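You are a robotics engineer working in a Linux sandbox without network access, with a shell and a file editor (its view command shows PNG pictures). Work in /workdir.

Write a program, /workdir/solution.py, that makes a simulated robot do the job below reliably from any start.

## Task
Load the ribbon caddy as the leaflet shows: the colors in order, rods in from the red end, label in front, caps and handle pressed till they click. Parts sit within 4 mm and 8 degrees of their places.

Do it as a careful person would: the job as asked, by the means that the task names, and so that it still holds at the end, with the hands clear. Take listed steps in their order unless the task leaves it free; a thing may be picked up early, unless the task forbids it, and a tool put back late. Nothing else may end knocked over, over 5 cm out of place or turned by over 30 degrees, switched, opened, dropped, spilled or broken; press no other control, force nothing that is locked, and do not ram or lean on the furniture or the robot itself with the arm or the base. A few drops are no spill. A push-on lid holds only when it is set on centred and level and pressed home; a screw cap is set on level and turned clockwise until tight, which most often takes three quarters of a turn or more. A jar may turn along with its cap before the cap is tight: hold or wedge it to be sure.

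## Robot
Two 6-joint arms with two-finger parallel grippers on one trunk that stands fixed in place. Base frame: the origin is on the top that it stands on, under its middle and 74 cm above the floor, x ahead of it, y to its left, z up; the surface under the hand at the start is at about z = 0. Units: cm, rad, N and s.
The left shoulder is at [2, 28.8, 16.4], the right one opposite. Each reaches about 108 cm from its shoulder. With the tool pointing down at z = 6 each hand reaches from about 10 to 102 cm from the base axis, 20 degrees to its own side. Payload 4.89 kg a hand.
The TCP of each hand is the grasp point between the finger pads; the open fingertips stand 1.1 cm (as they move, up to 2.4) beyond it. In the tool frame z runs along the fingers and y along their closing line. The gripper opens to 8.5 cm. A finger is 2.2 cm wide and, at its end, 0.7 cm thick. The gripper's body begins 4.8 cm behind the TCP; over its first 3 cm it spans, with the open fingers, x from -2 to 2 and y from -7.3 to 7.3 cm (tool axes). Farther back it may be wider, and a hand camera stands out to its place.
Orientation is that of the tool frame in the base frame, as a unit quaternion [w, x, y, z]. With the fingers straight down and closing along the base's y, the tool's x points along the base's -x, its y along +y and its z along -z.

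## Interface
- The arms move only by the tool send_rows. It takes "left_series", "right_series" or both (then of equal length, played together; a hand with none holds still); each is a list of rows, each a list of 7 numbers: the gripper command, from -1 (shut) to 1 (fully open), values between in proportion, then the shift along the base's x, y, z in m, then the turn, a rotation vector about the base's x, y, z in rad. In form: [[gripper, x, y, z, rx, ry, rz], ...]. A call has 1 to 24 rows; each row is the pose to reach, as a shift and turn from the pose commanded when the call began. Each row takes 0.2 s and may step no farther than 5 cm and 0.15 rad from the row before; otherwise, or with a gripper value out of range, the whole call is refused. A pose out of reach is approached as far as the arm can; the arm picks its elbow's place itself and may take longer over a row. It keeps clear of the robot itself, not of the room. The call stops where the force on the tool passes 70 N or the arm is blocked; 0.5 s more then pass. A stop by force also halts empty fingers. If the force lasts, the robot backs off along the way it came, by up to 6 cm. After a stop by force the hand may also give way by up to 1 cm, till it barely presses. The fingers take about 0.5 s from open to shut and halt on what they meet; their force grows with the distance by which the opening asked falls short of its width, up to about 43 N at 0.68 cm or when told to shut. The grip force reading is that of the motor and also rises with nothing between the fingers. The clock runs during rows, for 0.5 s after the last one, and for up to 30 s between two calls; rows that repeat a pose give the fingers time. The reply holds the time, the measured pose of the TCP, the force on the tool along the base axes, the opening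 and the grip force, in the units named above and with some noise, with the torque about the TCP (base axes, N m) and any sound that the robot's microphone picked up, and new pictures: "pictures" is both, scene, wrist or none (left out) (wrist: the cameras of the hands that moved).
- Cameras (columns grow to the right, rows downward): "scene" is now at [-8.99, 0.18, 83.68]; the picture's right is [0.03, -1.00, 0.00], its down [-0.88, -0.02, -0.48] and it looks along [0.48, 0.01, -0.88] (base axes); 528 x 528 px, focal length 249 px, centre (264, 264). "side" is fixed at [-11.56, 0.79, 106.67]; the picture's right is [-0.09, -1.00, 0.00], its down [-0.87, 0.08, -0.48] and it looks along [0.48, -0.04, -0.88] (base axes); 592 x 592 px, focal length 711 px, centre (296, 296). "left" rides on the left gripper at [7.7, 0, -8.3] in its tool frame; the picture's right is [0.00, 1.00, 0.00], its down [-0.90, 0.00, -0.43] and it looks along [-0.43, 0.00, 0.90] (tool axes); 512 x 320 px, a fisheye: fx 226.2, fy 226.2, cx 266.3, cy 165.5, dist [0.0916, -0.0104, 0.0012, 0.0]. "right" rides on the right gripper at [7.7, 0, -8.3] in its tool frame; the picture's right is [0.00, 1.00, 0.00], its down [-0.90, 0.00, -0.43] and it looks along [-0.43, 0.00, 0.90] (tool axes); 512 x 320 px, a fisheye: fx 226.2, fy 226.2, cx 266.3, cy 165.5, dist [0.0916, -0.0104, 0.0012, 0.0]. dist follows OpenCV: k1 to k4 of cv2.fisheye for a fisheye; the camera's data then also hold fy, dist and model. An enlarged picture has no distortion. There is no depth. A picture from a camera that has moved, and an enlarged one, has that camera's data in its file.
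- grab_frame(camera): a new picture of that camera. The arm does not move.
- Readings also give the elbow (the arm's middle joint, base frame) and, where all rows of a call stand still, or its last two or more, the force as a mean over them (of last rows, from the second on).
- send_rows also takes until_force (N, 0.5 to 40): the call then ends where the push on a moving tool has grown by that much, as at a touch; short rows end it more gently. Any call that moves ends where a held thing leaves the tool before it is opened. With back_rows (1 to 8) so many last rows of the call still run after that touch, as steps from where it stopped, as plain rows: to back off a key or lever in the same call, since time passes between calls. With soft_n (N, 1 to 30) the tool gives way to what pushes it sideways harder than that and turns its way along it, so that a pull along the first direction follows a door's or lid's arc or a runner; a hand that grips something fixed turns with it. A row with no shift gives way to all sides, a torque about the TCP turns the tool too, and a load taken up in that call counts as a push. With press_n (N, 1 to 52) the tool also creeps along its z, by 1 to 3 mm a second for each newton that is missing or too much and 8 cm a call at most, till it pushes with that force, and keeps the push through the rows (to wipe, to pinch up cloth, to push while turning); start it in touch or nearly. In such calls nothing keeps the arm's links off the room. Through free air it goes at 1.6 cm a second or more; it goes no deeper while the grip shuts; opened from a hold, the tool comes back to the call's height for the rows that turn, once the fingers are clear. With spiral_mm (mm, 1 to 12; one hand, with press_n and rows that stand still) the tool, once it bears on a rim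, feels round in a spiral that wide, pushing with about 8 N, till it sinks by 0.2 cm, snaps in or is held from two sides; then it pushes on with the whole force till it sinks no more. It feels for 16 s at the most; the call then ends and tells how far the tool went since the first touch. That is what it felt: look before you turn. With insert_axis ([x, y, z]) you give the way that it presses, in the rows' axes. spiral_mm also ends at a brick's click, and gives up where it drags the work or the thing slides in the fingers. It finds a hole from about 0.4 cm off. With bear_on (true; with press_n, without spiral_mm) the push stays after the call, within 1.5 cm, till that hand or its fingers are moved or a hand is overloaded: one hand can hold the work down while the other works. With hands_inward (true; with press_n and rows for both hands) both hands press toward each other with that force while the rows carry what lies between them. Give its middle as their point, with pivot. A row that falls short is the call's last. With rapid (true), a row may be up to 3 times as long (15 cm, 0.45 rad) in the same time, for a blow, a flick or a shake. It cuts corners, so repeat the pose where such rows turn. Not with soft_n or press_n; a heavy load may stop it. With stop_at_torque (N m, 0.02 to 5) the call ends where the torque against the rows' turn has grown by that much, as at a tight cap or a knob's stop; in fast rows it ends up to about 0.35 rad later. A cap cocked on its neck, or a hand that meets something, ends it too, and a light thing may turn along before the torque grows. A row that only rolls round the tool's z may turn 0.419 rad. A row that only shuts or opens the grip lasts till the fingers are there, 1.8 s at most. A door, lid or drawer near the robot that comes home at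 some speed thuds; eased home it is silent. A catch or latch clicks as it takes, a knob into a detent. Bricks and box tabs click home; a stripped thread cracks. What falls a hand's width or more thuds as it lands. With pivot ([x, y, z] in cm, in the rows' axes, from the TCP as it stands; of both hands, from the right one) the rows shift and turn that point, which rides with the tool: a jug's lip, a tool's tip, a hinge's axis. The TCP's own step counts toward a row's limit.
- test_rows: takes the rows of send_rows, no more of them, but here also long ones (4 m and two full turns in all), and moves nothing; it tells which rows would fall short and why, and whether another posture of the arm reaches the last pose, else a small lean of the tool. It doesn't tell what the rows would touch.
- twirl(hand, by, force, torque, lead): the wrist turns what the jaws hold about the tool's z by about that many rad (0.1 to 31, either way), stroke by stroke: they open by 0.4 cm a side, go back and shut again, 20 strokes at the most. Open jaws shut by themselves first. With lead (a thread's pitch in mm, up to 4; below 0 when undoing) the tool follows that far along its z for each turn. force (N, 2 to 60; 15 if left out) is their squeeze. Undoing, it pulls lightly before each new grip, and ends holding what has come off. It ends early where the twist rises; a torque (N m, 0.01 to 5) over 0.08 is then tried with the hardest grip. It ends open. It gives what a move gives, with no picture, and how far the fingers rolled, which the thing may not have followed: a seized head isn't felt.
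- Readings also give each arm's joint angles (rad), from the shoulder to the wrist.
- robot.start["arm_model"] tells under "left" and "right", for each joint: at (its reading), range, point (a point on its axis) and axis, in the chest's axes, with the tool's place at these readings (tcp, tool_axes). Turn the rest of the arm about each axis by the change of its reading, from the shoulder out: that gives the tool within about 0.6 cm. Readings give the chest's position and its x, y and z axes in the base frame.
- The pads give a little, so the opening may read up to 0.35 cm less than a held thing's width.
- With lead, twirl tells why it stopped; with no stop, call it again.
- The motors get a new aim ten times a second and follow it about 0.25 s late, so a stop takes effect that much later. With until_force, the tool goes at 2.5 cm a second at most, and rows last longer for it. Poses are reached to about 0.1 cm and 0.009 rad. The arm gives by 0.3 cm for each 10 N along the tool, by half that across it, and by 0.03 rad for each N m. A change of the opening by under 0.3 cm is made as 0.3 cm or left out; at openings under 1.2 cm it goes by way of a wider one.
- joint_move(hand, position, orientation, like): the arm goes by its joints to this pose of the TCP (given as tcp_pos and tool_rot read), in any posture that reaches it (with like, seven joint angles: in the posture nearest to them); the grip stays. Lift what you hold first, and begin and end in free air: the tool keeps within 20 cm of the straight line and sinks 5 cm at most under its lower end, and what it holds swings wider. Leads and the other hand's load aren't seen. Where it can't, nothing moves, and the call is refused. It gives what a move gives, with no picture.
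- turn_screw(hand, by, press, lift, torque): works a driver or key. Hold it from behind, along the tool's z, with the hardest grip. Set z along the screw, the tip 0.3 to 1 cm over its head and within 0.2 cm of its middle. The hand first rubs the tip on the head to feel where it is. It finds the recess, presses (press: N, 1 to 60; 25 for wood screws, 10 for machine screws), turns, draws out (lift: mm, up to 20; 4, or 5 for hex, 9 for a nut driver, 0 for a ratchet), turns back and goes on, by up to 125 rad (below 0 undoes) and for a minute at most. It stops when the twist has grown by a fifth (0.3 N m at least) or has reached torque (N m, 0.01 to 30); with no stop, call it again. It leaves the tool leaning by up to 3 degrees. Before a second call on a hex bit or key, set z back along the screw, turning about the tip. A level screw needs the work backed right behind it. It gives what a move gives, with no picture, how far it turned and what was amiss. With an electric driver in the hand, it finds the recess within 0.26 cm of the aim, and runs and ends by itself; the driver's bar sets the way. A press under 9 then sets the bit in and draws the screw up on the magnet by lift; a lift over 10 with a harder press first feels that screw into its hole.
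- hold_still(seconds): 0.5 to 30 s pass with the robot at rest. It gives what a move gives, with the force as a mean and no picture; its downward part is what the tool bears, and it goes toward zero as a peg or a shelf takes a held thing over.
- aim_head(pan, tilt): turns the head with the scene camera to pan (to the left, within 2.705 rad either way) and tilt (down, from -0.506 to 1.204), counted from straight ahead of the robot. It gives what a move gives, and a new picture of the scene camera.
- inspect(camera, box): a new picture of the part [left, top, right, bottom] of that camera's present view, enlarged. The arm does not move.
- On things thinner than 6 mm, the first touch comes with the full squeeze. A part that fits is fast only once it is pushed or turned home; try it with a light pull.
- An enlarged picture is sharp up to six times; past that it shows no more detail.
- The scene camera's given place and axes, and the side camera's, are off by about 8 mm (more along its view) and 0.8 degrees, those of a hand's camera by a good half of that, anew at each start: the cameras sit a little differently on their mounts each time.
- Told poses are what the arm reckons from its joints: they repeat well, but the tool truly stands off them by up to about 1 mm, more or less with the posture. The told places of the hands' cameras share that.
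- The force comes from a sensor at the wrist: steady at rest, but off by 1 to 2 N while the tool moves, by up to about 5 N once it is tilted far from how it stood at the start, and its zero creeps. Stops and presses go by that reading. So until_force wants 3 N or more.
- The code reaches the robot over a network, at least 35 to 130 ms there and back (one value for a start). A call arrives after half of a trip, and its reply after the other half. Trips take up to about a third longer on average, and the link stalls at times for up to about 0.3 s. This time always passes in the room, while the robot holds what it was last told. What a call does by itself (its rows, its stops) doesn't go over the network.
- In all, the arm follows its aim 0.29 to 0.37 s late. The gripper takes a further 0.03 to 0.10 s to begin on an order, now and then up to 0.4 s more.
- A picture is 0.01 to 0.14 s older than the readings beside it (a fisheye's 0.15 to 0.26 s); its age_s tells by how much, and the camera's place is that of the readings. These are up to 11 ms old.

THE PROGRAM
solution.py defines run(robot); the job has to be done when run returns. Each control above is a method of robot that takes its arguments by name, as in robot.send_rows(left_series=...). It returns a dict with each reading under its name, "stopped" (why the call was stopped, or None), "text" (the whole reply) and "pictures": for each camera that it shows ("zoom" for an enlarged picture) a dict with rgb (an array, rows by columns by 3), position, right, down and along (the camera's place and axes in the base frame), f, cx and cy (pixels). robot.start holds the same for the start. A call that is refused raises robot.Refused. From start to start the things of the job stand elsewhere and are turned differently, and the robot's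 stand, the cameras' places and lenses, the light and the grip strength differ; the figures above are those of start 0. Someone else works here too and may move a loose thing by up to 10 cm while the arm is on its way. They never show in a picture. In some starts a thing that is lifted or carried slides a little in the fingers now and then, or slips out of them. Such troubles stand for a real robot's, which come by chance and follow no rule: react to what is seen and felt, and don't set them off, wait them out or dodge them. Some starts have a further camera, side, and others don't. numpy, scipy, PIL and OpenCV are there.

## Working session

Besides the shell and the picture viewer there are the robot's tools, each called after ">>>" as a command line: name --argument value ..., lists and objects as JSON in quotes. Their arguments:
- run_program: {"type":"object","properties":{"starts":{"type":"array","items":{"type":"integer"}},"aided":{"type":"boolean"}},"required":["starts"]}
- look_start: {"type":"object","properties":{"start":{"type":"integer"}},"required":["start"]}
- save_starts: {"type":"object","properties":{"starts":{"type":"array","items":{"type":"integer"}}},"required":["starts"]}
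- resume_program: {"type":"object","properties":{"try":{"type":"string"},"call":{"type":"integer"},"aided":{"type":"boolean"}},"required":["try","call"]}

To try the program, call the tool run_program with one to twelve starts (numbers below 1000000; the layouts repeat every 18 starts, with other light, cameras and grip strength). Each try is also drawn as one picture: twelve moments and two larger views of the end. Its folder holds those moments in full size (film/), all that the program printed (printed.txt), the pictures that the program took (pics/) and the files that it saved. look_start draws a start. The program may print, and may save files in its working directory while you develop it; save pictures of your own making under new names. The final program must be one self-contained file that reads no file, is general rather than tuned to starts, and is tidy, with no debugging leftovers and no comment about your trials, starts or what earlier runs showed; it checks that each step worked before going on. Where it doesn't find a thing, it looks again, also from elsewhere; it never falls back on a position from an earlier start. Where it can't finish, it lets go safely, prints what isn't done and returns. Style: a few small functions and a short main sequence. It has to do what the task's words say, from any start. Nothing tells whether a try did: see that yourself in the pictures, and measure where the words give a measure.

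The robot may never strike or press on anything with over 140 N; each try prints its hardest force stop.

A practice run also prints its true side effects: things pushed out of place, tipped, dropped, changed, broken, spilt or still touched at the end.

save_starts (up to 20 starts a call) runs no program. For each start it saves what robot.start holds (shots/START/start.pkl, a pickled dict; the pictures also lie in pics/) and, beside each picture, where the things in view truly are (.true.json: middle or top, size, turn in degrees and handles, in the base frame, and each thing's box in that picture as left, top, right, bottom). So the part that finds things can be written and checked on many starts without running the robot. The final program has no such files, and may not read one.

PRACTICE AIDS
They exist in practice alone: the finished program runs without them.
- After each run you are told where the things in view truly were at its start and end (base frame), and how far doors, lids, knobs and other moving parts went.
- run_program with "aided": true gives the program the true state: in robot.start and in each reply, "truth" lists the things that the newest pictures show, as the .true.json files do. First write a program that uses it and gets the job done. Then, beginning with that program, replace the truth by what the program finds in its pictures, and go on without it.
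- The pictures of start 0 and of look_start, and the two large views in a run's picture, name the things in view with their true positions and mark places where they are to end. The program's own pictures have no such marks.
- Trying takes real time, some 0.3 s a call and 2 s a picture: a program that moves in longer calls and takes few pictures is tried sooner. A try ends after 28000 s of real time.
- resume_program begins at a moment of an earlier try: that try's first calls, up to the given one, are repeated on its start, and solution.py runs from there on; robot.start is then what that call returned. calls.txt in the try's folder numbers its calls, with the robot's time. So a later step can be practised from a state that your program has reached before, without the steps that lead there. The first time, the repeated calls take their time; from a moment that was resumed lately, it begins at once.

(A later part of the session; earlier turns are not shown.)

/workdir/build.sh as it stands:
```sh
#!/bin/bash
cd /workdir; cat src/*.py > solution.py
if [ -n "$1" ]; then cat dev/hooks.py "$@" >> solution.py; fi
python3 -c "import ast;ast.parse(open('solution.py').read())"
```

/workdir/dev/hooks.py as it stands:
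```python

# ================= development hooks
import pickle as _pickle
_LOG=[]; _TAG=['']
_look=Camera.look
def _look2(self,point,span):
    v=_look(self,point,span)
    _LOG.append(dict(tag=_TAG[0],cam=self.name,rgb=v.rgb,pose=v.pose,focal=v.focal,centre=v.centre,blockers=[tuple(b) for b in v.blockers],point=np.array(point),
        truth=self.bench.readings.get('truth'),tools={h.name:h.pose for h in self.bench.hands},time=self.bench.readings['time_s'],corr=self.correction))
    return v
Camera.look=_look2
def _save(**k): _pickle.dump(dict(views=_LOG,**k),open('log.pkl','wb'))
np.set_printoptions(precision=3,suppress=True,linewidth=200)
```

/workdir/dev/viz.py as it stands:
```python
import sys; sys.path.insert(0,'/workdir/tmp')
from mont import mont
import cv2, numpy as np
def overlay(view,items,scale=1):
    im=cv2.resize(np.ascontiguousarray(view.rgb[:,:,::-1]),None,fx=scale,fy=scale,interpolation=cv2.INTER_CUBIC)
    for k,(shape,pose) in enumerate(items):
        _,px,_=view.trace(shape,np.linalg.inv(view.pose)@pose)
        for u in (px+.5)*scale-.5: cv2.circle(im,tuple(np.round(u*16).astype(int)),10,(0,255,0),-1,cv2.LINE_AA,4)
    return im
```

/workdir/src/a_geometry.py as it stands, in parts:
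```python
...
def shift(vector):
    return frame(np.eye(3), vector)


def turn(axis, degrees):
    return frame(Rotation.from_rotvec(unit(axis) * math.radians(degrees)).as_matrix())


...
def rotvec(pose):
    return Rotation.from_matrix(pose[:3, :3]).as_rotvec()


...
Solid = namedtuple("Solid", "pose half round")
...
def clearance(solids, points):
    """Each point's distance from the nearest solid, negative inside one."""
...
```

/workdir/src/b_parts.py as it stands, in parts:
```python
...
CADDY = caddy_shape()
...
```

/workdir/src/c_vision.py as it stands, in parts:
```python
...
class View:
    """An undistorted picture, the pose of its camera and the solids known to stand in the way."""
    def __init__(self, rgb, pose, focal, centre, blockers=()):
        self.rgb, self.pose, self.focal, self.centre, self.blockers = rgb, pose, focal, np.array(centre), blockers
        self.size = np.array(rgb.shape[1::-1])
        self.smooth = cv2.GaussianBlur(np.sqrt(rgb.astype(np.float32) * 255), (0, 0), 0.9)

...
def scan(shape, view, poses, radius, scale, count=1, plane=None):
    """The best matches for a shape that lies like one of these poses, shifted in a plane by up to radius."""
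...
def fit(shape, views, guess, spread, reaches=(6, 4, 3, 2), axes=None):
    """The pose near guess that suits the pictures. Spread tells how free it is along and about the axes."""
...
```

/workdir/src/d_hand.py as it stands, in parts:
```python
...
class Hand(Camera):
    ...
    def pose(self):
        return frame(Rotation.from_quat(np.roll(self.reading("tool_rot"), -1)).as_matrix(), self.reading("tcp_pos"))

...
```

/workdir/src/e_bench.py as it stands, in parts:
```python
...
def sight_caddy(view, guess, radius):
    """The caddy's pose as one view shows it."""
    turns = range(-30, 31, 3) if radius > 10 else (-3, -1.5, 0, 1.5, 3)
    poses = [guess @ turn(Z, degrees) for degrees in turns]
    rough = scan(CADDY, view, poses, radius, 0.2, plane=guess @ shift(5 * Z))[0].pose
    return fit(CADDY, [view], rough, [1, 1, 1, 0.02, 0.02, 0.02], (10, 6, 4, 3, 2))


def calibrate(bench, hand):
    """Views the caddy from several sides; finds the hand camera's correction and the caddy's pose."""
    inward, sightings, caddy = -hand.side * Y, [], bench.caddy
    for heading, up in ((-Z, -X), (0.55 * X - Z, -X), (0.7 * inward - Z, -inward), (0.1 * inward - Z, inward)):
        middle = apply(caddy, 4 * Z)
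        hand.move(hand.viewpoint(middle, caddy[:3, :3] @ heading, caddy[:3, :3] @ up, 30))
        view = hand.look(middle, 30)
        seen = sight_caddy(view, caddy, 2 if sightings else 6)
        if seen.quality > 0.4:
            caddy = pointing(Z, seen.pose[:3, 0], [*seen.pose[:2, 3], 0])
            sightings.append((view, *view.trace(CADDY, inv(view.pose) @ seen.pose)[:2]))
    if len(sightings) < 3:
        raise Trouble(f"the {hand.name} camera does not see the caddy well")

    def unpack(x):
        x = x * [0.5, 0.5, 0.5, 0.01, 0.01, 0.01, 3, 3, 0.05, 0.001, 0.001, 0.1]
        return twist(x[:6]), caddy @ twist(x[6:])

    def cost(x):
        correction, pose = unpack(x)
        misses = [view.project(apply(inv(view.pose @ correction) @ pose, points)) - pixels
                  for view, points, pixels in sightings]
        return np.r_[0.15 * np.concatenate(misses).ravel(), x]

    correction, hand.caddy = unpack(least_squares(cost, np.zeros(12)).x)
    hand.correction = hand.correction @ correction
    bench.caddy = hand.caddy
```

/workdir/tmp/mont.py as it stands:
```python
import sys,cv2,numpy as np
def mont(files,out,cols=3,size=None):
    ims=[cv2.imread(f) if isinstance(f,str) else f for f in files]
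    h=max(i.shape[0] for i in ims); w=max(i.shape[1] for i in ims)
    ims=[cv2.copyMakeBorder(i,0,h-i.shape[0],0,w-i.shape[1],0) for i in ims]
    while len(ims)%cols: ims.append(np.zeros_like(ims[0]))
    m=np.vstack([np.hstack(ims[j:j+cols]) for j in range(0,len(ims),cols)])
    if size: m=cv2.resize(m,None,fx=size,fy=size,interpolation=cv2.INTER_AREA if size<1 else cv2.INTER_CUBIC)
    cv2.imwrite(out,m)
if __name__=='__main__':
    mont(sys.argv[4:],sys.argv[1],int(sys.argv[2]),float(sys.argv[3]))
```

```bash
cd /workdir && cat runs/006_start0/printed.txt; cat > dev/load.py <<'EOF'
import sys,pickle,glob,os
sys.path.insert(0,'/workdir/dev'); sys.path.insert(0,'/workdir/tmp')
exec(''.join(open(f).read() for f in sorted(glob.glob('/workdir/src/*.py'))))
from viz import overlay, mont
np.set_printoptions(precision=3,suppress=True,linewidth=200)
def load(run):
    L=pickle.load(open(f'/workdir/runs/{run}/log.pkl','rb'))
    for d in L['views']:
        d['view']=View(d['rgb'],d['pose'],d['focal'],d['centre'],[Solid(*b) for b in d['blockers']])
    return L
EOF
cat > tmp/t1.py <<'EOF'
exec(open('/workdir/dev/load.py').read())
L=load('006_start0')
ims=[]
for d in L['views']:
    v=d['view']; print(d['tag'],d['cam'],v.pose[:3,3],v.focal,v.centre)
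    if d['cam']!='scene': v.blockers=[]
    ims.append(overlay(v,[(CADDY,L['caddy'])]))
mont(ims,'tmp/m.png',3)
EOF
python3 tmp/t1.py
```

```text
scene 0.850909090909091 [27.172 -3.881 -0.589]
Traceback (most recent call last):
  File "solution.py", line 576, in run
    calibrate(b,h); print(h.name,h.caddy[:3,3],rotvec(h.caddy),h.correction[:3,3],rotvec(h.correction))
    ~~~~~~~~~^^^^^
  File "solution.py", line 533, in calibrate
    raise Trouble(f"the {hand.name} camera does not see the caddy well")
<run_path>.Trouble: the left camera does not see the caddy well
scene scene [-8.99  0.18 83.68] 722.1 [254.8 249. ]
scene scene [-8.99  0.18 83.68] 1026.7 [-45.9 193.4]
scene scene [-8.99  0.18 83.68] 980.8 [212.3 200.5]
scene scene [-8.99  0.18 83.68] 995.6 [451.5 207.5]
scene scene [-8.99  0.18 83.68] 746.7 [221.5 419.5]
cal left [27.2  -3.9  33.95] 497.3 [258.8 256.8]
cal left [12.69 -3.99 30.26] 497.8 [253.4 256.8]
cal left [27.09 13.29 28.61] 497.8 [256.3 256.8]
cal left [27.11 -0.88 33.8 ] 497.8 [256.3 256.8]
```

View /workdir/tmp/m.png

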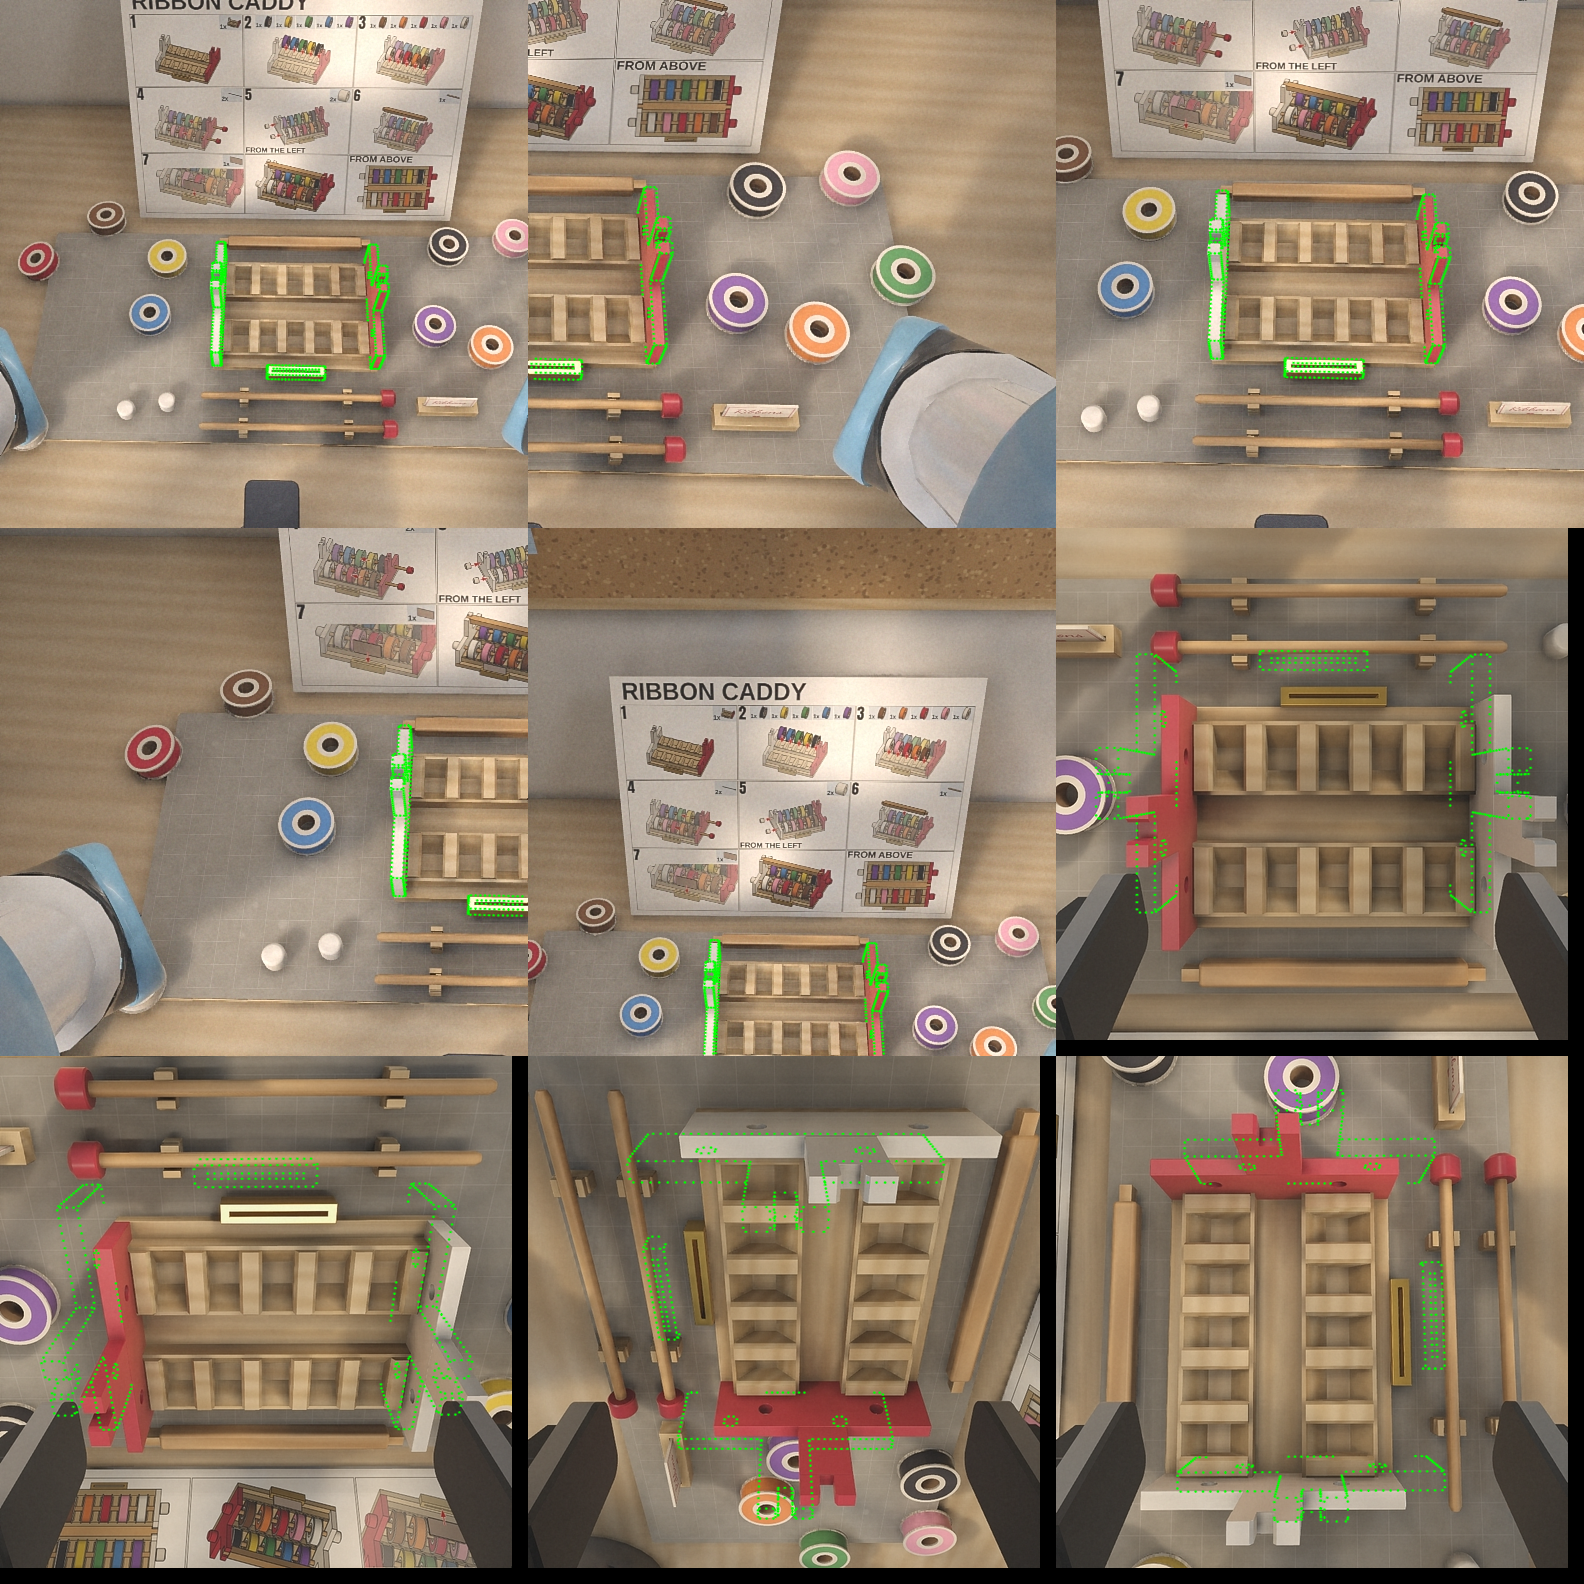

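```bash
cd /workdir && python3 - <<'EOF'
import re
p='src/c_vision.py'; s=open(p).read()
s=s.replace("""        self.rgb, self.pose, self.focal, self.centre, self.blockers = rgb, pose, focal, np.array(centre), blockers
        self.size""","""        self.rgb, self.pose, self.focal, self.centre = rgb, pose, focal, np.array(centre)
        self.blockers = [solid for solid in blockers if clearance([solid], pose[:3, 3]) > 2]
        self.size""")
open(p,'w').write(s)
EOF
cat > tmp/t1.py <<'EOF'
exec(open('/workdir/dev/load.py').read())
import time
for r in ('006_start0','006_start6','006_start13'):
  L=load(r)
  for d in L['views']:
    v=d['view']
    if d['cam']=='scene': continue
    t=time.time(); f=sight_caddy(v,L['caddy'],6); print(len(v.blockers),f.quality,f.pose[:3,3],rotvec(f.pose),time.time()-t)
EOF
python3 tmp/t1.py
```

```text
17 0.4205020920502092 [29.755 -2.573 -0.201] [ 0.001 -0.002  0.004] 0.1595306396484375
17 0.9004149377593361 [29.416 -2.523 -0.265] [0.002 0.002 0.005] 0.12175965309143066
17 0.920303605313093 [29.623 -2.848 -0.206] [-0.004  0.001  0.004] 0.12856793403625488
17 0.9107505070993914 [29.209 -2.838 -0.212] [-0.001  0.005  0.002] 0.1311497688293457
17 0.9267241379310345 [34.753 11.891 -0.169] [-0.008 -0.007 -0.002] 0.1209099292755127
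17 0.900390625 [34.789 11.956 -0.056] [-0.004 -0.006 -0.007] 0.12441420555114746
17 0.904296875 [34.086 11.938 -0.024] [-0.007  0.004 -0.006] 0.11998605728149414
17 0.9168443496801706 [34.808 12.544 -0.231] [ 0.005 -0.008 -0.004] 0.11583876609802246
17 0.8966244725738397 [35.073 -7.284  0.655] [ 0.003 -0.003  0.004] 0.12051010131835938
17 0.8448979591836735 [34.604 -7.304  0.816] [ 0.002 -0.     0.004] 0.1418459415435791
17 0.8666666666666667 [34.74  -7.769  0.849] [-0.001  0.002  0.005] 0.13010787963867188
17 0.8828451882845189 [34.066 -6.903  0.549] [0.005 0.003 0.002] 0.11797046661376953
```

```bash
cd /workdir && cat > tmp/t1.py <<'EOF'
exec(open('/workdir/dev/load.py').read())
L=load('006_start0')
d=[d for d in L['views'] if d['cam']!='scene'][0]
v=d['view']
guess=L['caddy']
poses = [guess @ turn(Z, degrees) for degrees in (-3,-1.5,0,1.5,3)]
rough = scan(CADDY, v, poses, 6, 0.2, plane=guess @ shift(5 * Z))[0]
print(rough.quality,rough.pose[:3,3],rotvec(rough.pose))
f=sight_caddy(v,L['caddy'],6)
g=fit(CADDY,[v],f.pose,[1, 1, 1, 0.02, 0.02, 0.02], (10, 6, 4, 3, 2)); print(g.quality,g.pose[:3,3])
mont([overlay(v,[(CADDY,p)],1.5) for p in (rough.pose,f.pose)],'tmp/m.png',2)
EOF
python3 tmp/t1.py
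```

```text
0.400576651096344 [29.967 -2.471  0.   ] [0.    0.    0.004]
0.8979166666666667 [29.379 -2.573 -0.203]
```

View /workdir/tmp/m.png

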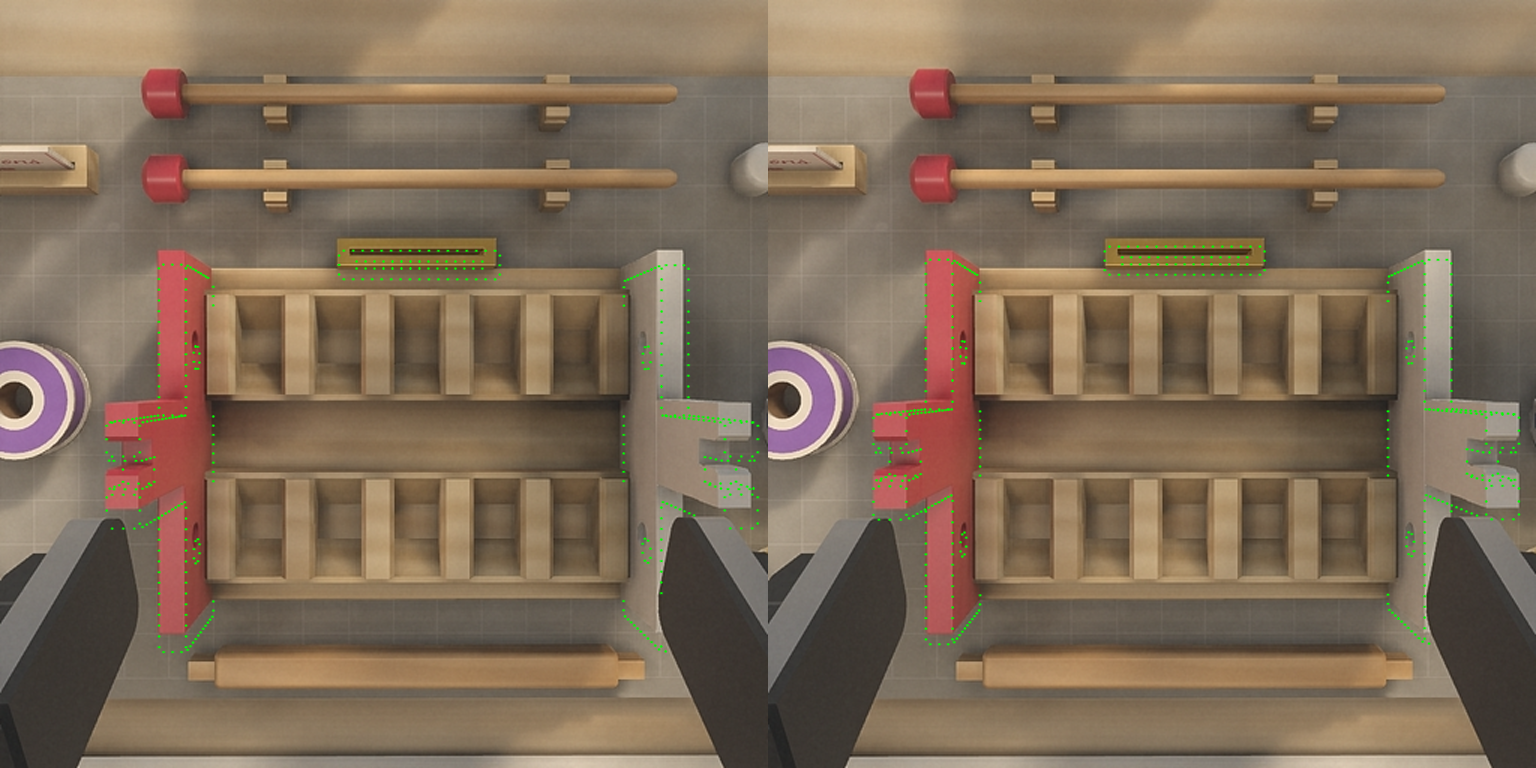

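```bash
cd /workdir && python3 - <<'EOF'
p='src/e_bench.py'; s=open(p).read()
s=s.replace("""    return fit(CADDY, [view], rough, [1, 1, 1, 0.02, 0.02, 0.02], (10, 6, 4, 3, 2))
""","""    fits = [fit(CADDY, [view], rough @ shift(x * X), [1, 1, 1, 0.02, 0.02, 0.02], (10, 6, 4, 3, 2))
            for x in (-0.6, 0, 0.6)]
    return max(fits, key=lambda one: one.quality)
""").replace("seen.quality > 0.4","seen.quality > 0.6")
open(p,'w').write(s)
EOF
./build.sh dev/gather.py
```

```text
(no output)
```

>>> run_program --starts '[0,6,13,15]' --aided true

```text
start 0: the program ran to its end; ended at 83 s after 77 calls; force stops 0; side effects: none; picture: runs/007_start0/film.png
truly, at the start (base frame, cm): purple satin reel middle [28.0, -19.7, 1.7], turned -90.0 degrees; blue satin reel middle [29.0, 15.3, 1.7], turned 73.0 degrees; green satin reel middle [30.9, -34.4, 1.7], turned 121.0 degrees; yellow satin reel middle [37.0, 13.8, 1.7], turned -90.0 degrees; black satin reel middle [39.3, -22.6, 1.7], turned 45.0 degrees; white satin reel middle [14.7, 28.5, 1.7], turned 116.0 degrees; pink satin reel middle [40.7, -31.3, 1.7], turned -138.0 degrees; red satin reel middle [36.6, 30.7, 1.4], turned -134.0 degrees; orange satin reel middle [25.4, -26.2, 1.7], turned -87.0 degrees; brown satin reel middle [43.3, 22.6, 1.4], turned -171.0 degrees; red headed rod middle [18.6, -2.9, 2.4], turned -180.0 degrees; red headed rod middle [15.0, -2.9, 2.4], turned -180.0 degrees; caddy label middle [18.0, -20.2, 2.8], turned -90.0 degrees; white rod cap middle [18.0, 12.3, 1.6], turned -90.0 degrees; white rod cap middle [17.0, 17.0, 1.6], turned 149.0 degrees; caddy handle middle [39.7, -2.7, 1.5], turned -90.0 degrees
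truly, at the end (base frame, cm): purple satin reel middle [28.0, -19.7, 1.7], turned -90.0 degrees; blue satin reel middle [29.0, 15.3, 1.7], turned 73.0 degrees; green satin reel middle [30.9, -34.4, 1.7], turned 121.0 degrees; yellow satin reel middle [37.0, 13.8, 1.7], turned -90.0 degrees; black satin reel middle [39.3, -22.6, 1.7], turned 45.0 degrees; white satin reel middle [14.7, 28.5, 1.7], turned 116.0 degrees; pink satin reel middle [40.7, -31.3, 1.7], turned -138.0 degrees; red satin reel middle [36.6, 30.7, 1.4], turned -134.0 degrees; orange satin reel middle [25.4, -26.2, 1.7], turned -87.0 degrees; brown satin reel middle [43.3, 22.6, 1.4], turned -171.0 degrees; red headed rod middle [18.6, -2.9, 2.4], turned -180.0 degrees; red headed rod middle [15.0, -2.9, 2.4], turned -180.0 degrees; caddy label middle [18.0, -20.2, 2.8], turned -90.0 degrees; white rod cap middle [18.0, 12.3, 1.6], turned -90.0 degrees; white rod cap middle [17.0, 17.0, 1.6], turned 149.0 degrees; caddy handle middle [39.7, -2.7, 1.5], turned -90.0 degrees
scene 0.8563636363636363 [27.17  -3.881 -0.589]
left [29.442 -2.763 -0.049] [-0.     0.     0.006] [-0.128  0.107 -0.165] [ 0.001 -0.003 -0.002]
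right [29.392 -2.667 -0.107] [ 0.001 -0.001  0.022] [ 0.165 -0.366  0.678] [ 0.    -0.007 -0.016]

start 6: the program ran to its end; ended at 87 s after 75 calls; force stops 0; side effects: none; picture: runs/007_start6/film.png
truly, at the start (base frame, cm): purple satin reel middle [31.5, -8.6, 1.7], turned 94.0 degrees; blue satin reel middle [31.2, 31.5, 1.7], turned 147.0 degrees; green satin reel middle [17.2, -15.3, 1.4], turned 79.0 degrees; yellow satin reel middle [42.0, 28.8, 1.7], turned -90.0 degrees; black satin reel middle [42.7, -6.7, 1.7], turned -109.0 degrees; white satin reel middle [31.0, 41.1, 1.7], turned 65.0 degrees; pink satin reel middle [46.0, -15.1, 1.7], turned 169.0 degrees; red satin reel middle [41.6, 37.2, 1.7], turned -143.0 degrees; orange satin reel middle [31.4, -20.1, 1.6], turned 93.0 degrees; brown satin reel middle [19.9, 41.8, 1.7], turned -176.0 degrees; red headed rod middle [23.6, 12.1, 2.4], turned -180.0 degrees; red headed rod middle [20.0, 12.1, 2.4], turned -180.0 degrees; caddy label middle [23.0, -5.2, 2.8], turned -90.0 degrees; white rod cap middle [24.5, 28.5, 1.6], turned 57.0 degrees; white rod cap middle [24.7, 33.3, 1.6], turned -150.0 degrees; caddy handle middle [44.7, 12.3, 1.5], turned -90.0 degrees
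truly, at the end (base frame, cm): purple satin reel middle [31.5, -8.6, 1.7], turned 94.0 degrees; blue satin reel middle [31.2, 31.5, 1.7], turned 147.0 degrees; green satin reel middle [17.2, -15.3, 1.4], turned 79.0 degrees; yellow satin reel middle [42.0, 28.8, 1.7], turned -90.0 degrees; black satin reel middle [42.7, -6.7, 1.7], turned -109.0 degrees; white satin reel middle [31.0, 41.1, 1.7], turned 65.0 degrees; pink satin reel middle [46.0, -15.1, 1.7], turned 169.0 degrees; red satin reel middle [41.6, 37.2, 1.7], turned -143.0 degrees; orange satin reel middle [31.4, -20.1, 1.6], turned 93.0 degrees; brown satin reel middle [19.9, 41.8, 1.7], turned -176.0 degrees; red headed rod middle [23.6, 12.1, 2.4], turned -180.0 degrees; red headed rod middle [20.0, 12.1, 2.4], turned -180.0 degrees; caddy label middle [23.0, -5.2, 2.8], turned -90.0 degrees; white rod cap middle [24.5, 28.5, 1.6], turned 57.0 degrees; white rod cap middle [24.7, 33.3, 1.6], turned -150.0 degrees; caddy handle middle [44.7, 12.3, 1.5], turned -90.0 degrees
scene 0.9099099099099099 [34.69  13.164 -1.558]
left [34.449 12.272 -0.03 ] [-0. -0.  0.] [ 0.111 -0.086 -0.165] [ 0.006  0.008 -0.004]
no reach brown satin reel [19.9 41.8  1.7]
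right [34.447 12.303  0.041] [-0.     0.    -0.004] [ 0.354 -0.632 -0.242] [ 0.003  0.005 -0.002]

start 13: the program ran to its end; ended at 82 s after 75 calls; force stops 0; side effects: none; picture: runs/007_start13/film.png
truly, at the start (base frame, cm): purple satin reel middle [33.0, -24.7, 1.7], turned -90.0 degrees; blue satin reel middle [35.3, 8.5, 1.7], turned -171.0 degrees; green satin reel middle [17.4, -35.0, 1.5], turned -78.0 degrees; yellow satin reel middle [45.1, 10.7, 1.7], turned -95.0 degrees; black satin reel middle [42.0, -24.2, 1.7], turned -90.0 degrees; white satin reel middle [32.5, 16.3, 1.7], turned -21.0 degrees; pink satin reel middle [42.4, -40.5, 1.5], turned -63.0 degrees; red satin reel middle [44.1, 21.2, 1.7], turned -52.0 degrees; orange satin reel middle [40.6, -32.3, 1.7], turned 67.0 degrees; brown satin reel middle [17.0, 25.6, 1.3], turned 22.0 degrees; red headed rod middle [23.6, -7.9, 2.4], turned -180.0 degrees; red headed rod middle [20.0, -7.9, 2.4], turned -180.0 degrees; caddy label middle [23.0, -25.2, 2.8], turned -90.0 degrees; white rod cap middle [23.0, 7.3, 1.6], turned -90.0 degrees; white rod cap middle [23.0, 11.8, 1.6], turned -90.0 degrees; caddy handle middle [47.7, -8.2, 0.8], turned -93.0 degrees
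truly, at the end (base frame, cm): purple satin reel middle [33.0, -24.7, 1.7], turned -90.0 degrees; blue satin reel middle [35.3, 8.5, 1.7], turned -171.0 degrees; green satin reel middle [17.4, -35.0, 1.5], turned -78.0 degrees; yellow satin reel middle [45.1, 10.7, 1.7], turned -95.0 degrees; black satin reel middle [42.0, -24.2, 1.7], turned -90.0 degrees; white satin reel middle [32.5, 16.3, 1.7], turned -21.0 degrees; pink satin reel middle [42.4, -40.5, 1.5], turned -63.0 degrees; red satin reel middle [44.1, 21.2, 1.7], turned -52.0 degrees; orange satin reel middle [40.6, -32.3, 1.7], turned 67.0 degrees; brown satin reel middle [17.0, 25.6, 1.3], turned 22.0 degrees; red headed rod middle [23.6, -7.9, 2.4], turned -180.0 degrees; red headed rod middle [20.0, -7.9, 2.4], turned -180.0 degrees; caddy label middle [23.0, -25.2, 2.8], turned -90.0 degrees; white rod cap middle [23.0, 7.3, 1.6], turned -90.0 degrees; white rod cap middle [23.0, 11.8, 1.6], turned -90.0 degrees; caddy handle middle [47.7, -8.2, 0.8], turned -93.0 degrees
scene 0.9290909090909091 [34.403 -7.331 -0.439]
left [34.354 -7.543  0.095] [ 0.     0.    -0.008] [-0.178 -0.548  0.484] [ 0.001 -0.005  0.011]
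right [34.387 -7.637  0.026] [-0.     0.     0.006] [-0.216  0.006 -0.192] [-0.003  0.002 -0.001]
no reach green satin reel [ 17.4 -35.    1.5]

start 15: the program crashed; ended at 75 s after 63 calls; force stops 0; side effects: none; picture: runs/007_start15/film.png
truly, at the start (base frame, cm): purple satin reel middle [31.3, -12.4, 1.7], turned 69.0 degrees; blue satin reel middle [30.2, 19.9, 1.7], turned 55.0 degrees; green satin reel middle [16.5, -29.0, 1.3], turned -116.0 degrees; yellow satin reel middle [43.2, 23.9, 1.7], turned 3.0 degrees; black satin reel middle [42.9, -17.2, 1.7], turned 27.0 degrees; white satin reel middle [34.2, 29.8, 1.7], turned -15.0 degrees; pink satin reel middle [34.3, -31.6, 1.4], turned 79.0 degrees; red satin reel middle [45.5, 36.2, 1.4], turned 153.0 degrees; orange satin reel middle [58.1, -25.5, 0.9], turned -49.0 degrees; brown satin reel middle [21.6, 32.3, 1.7], turned -81.0 degrees; red headed rod middle [23.6, 2.1, 2.4], turned -180.0 degrees; red headed rod middle [20.0, 2.1, 2.4], turned -180.0 degrees; caddy label middle [23.0, -15.2, 2.8], turned -90.0 degrees; white rod cap middle [23.0, 17.3, 1.6], turned -90.0 degrees; white rod cap middle [23.0, 21.8, 1.6], turned -90.0 degrees; caddy handle middle [44.7, 2.3, 1.5], turned -90.0 degrees
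truly, at the end (base frame, cm): purple satin reel middle [31.3, -12.4, 1.7], turned 69.0 degrees; blue satin reel middle [30.2, 19.9, 1.7], turned 55.0 degrees; green satin reel middle [16.5, -29.0, 1.3], turned -116.0 degrees; yellow satin reel middle [43.2, 23.9, 1.7], turned 3.0 degrees; black satin reel middle [42.9, -17.2, 1.7], turned 27.0 degrees; white satin reel middle [34.2, 29.8, 1.7], turned -15.0 degrees; pink satin reel middle [34.3, -31.6, 1.4], turned 79.0 degrees; red satin reel middle [45.5, 36.2, 1.4], turned 153.0 degrees; orange satin reel middle [58.1, -25.5, 0.9], turned -49.0 degrees; brown satin reel middle [21.6, 32.3, 1.7], turned -81.0 degrees; red headed rod middle [23.6, 2.1, 2.4], turned -180.0 degrees; red headed rod middle [20.0, 2.1, 2.4], turned -180.0 degrees; caddy label middle [23.0, -15.2, 2.8], turned -90.0 degrees; white rod cap middle [23.0, 17.3, 1.6], turned -90.0 degrees; white rod cap middle [23.0, 21.8, 1.6], turned -90.0 degrees; caddy handle middle [44.7, 2.3, 1.5], turned -90.0 degrees
scene 0.8383658969804618 [35.143  1.176  0.255]
left [34.598  2.319  0.007] [ 0.    -0.     0.006] [-0.155  0.35  -0.456] [ 0.     0.005 -0.   ]
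right [34.54   2.229  0.004] [-0.    -0.    -0.003] [-0.312 -0.153 -0.815] [ 0.007 -0.002  0.002]
Traceback (most recent call last):
  File "solution.py", line 589, in run
    h.move(pose); h.look(p,28 if 'rod'==t['name'][-3:] or 'handle' in t['name'] else 14)
    ~~~~~~^^^^^^
  File "solution.py", line 477, in move
    raise Trouble(f"the {self.name} hand was stopped: {reply['stopped']}")
<run_path>.Trouble: the right hand was stopped: stopped in row 9 (right hand): the arm was blocked (hand on something outside); the commanded pose is now the measured one
```

```bash
cd /workdir && tail -5 runs/007_start15/calls.txt | cut -c1-300; ls runs/007_start15/film
```

```text
59 70.4 s test_rows
60 72.3 s send_rows
61 72.4 s inspect
62 72.6 s test_rows
63 75.2 s send_rows
00_0s.png
01_5s.png
02_12s.png
03_26s.png
04_33s.png
05_40s.png
06_48s.png
07_54s.png
08_59s.png
09_70s.png
10_75s.png
11_75s.png
```

View /workdir/runs/007_start15/film.png

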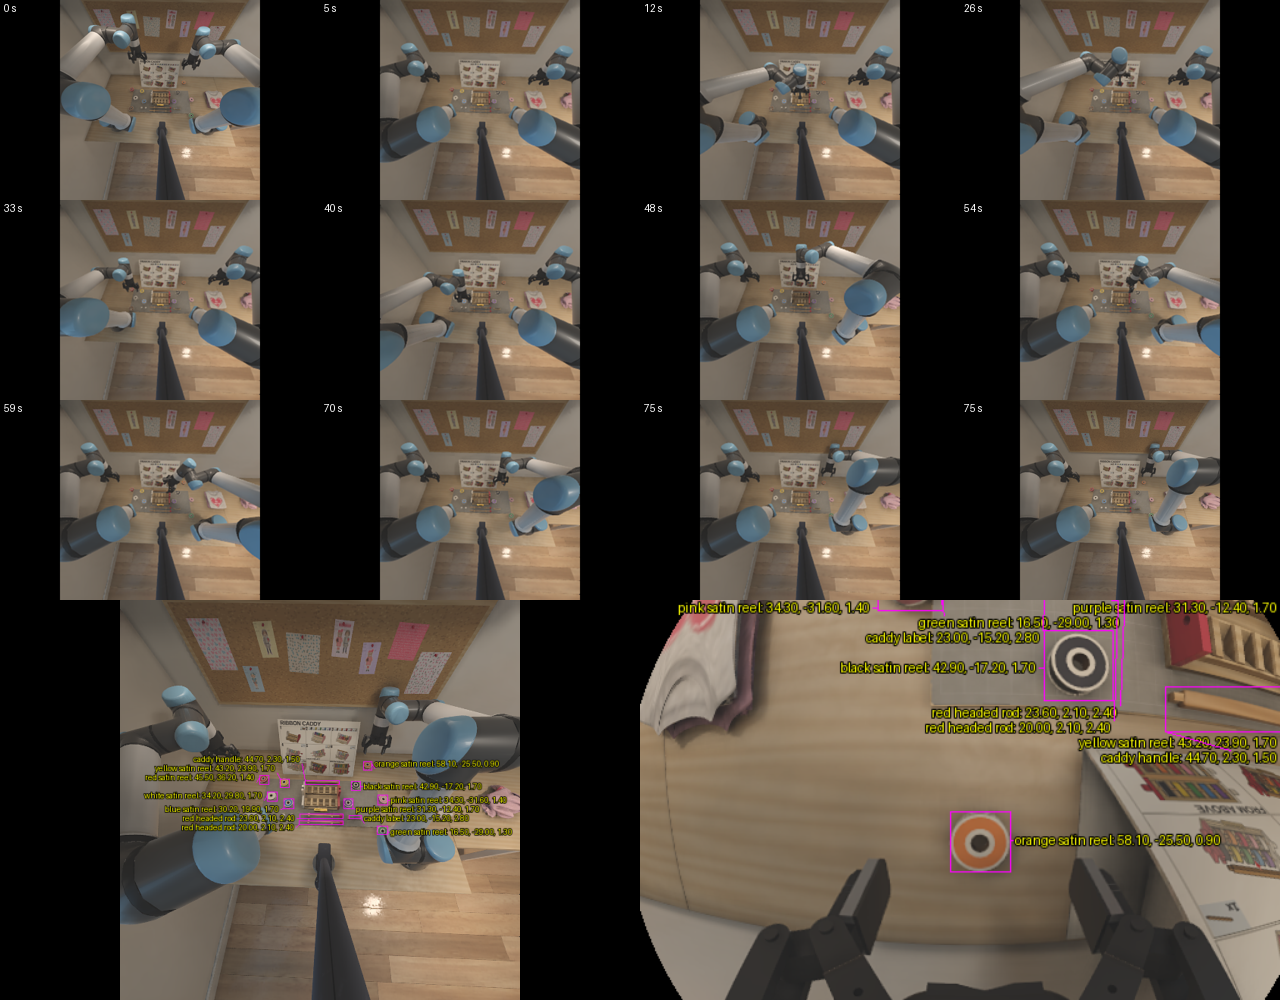

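```bash
cd /workdir && cat > tmp/t1.py <<'EOF'
exec(open('/workdir/dev/load.py').read())
ims=[]
for r in ('007_start0','007_start6','007_start13'):
  L=load(r)
  ims.append(overlay(L['views'][4]['view'],[]))
for r in ('007_start0','007_start6','007_start13'):
  L=load(r)
  ims+= [overlay(d['view'],[]) for d in L['views'] if d['tag']=='leaf']
mont(ims,'tmp/m.png',3)
ims=[]
for r in ('007_start0','007_start6','007_start13'):
  L=load(r)
  ims+= [overlay(d['view'],[]) for d in L['views'] if d['tag'].startswith('hover')]
mont(ims,'tmp/m2.png',8,0.4)
EOF
python3 tmp/t1.py
```

```text
(no output)
```

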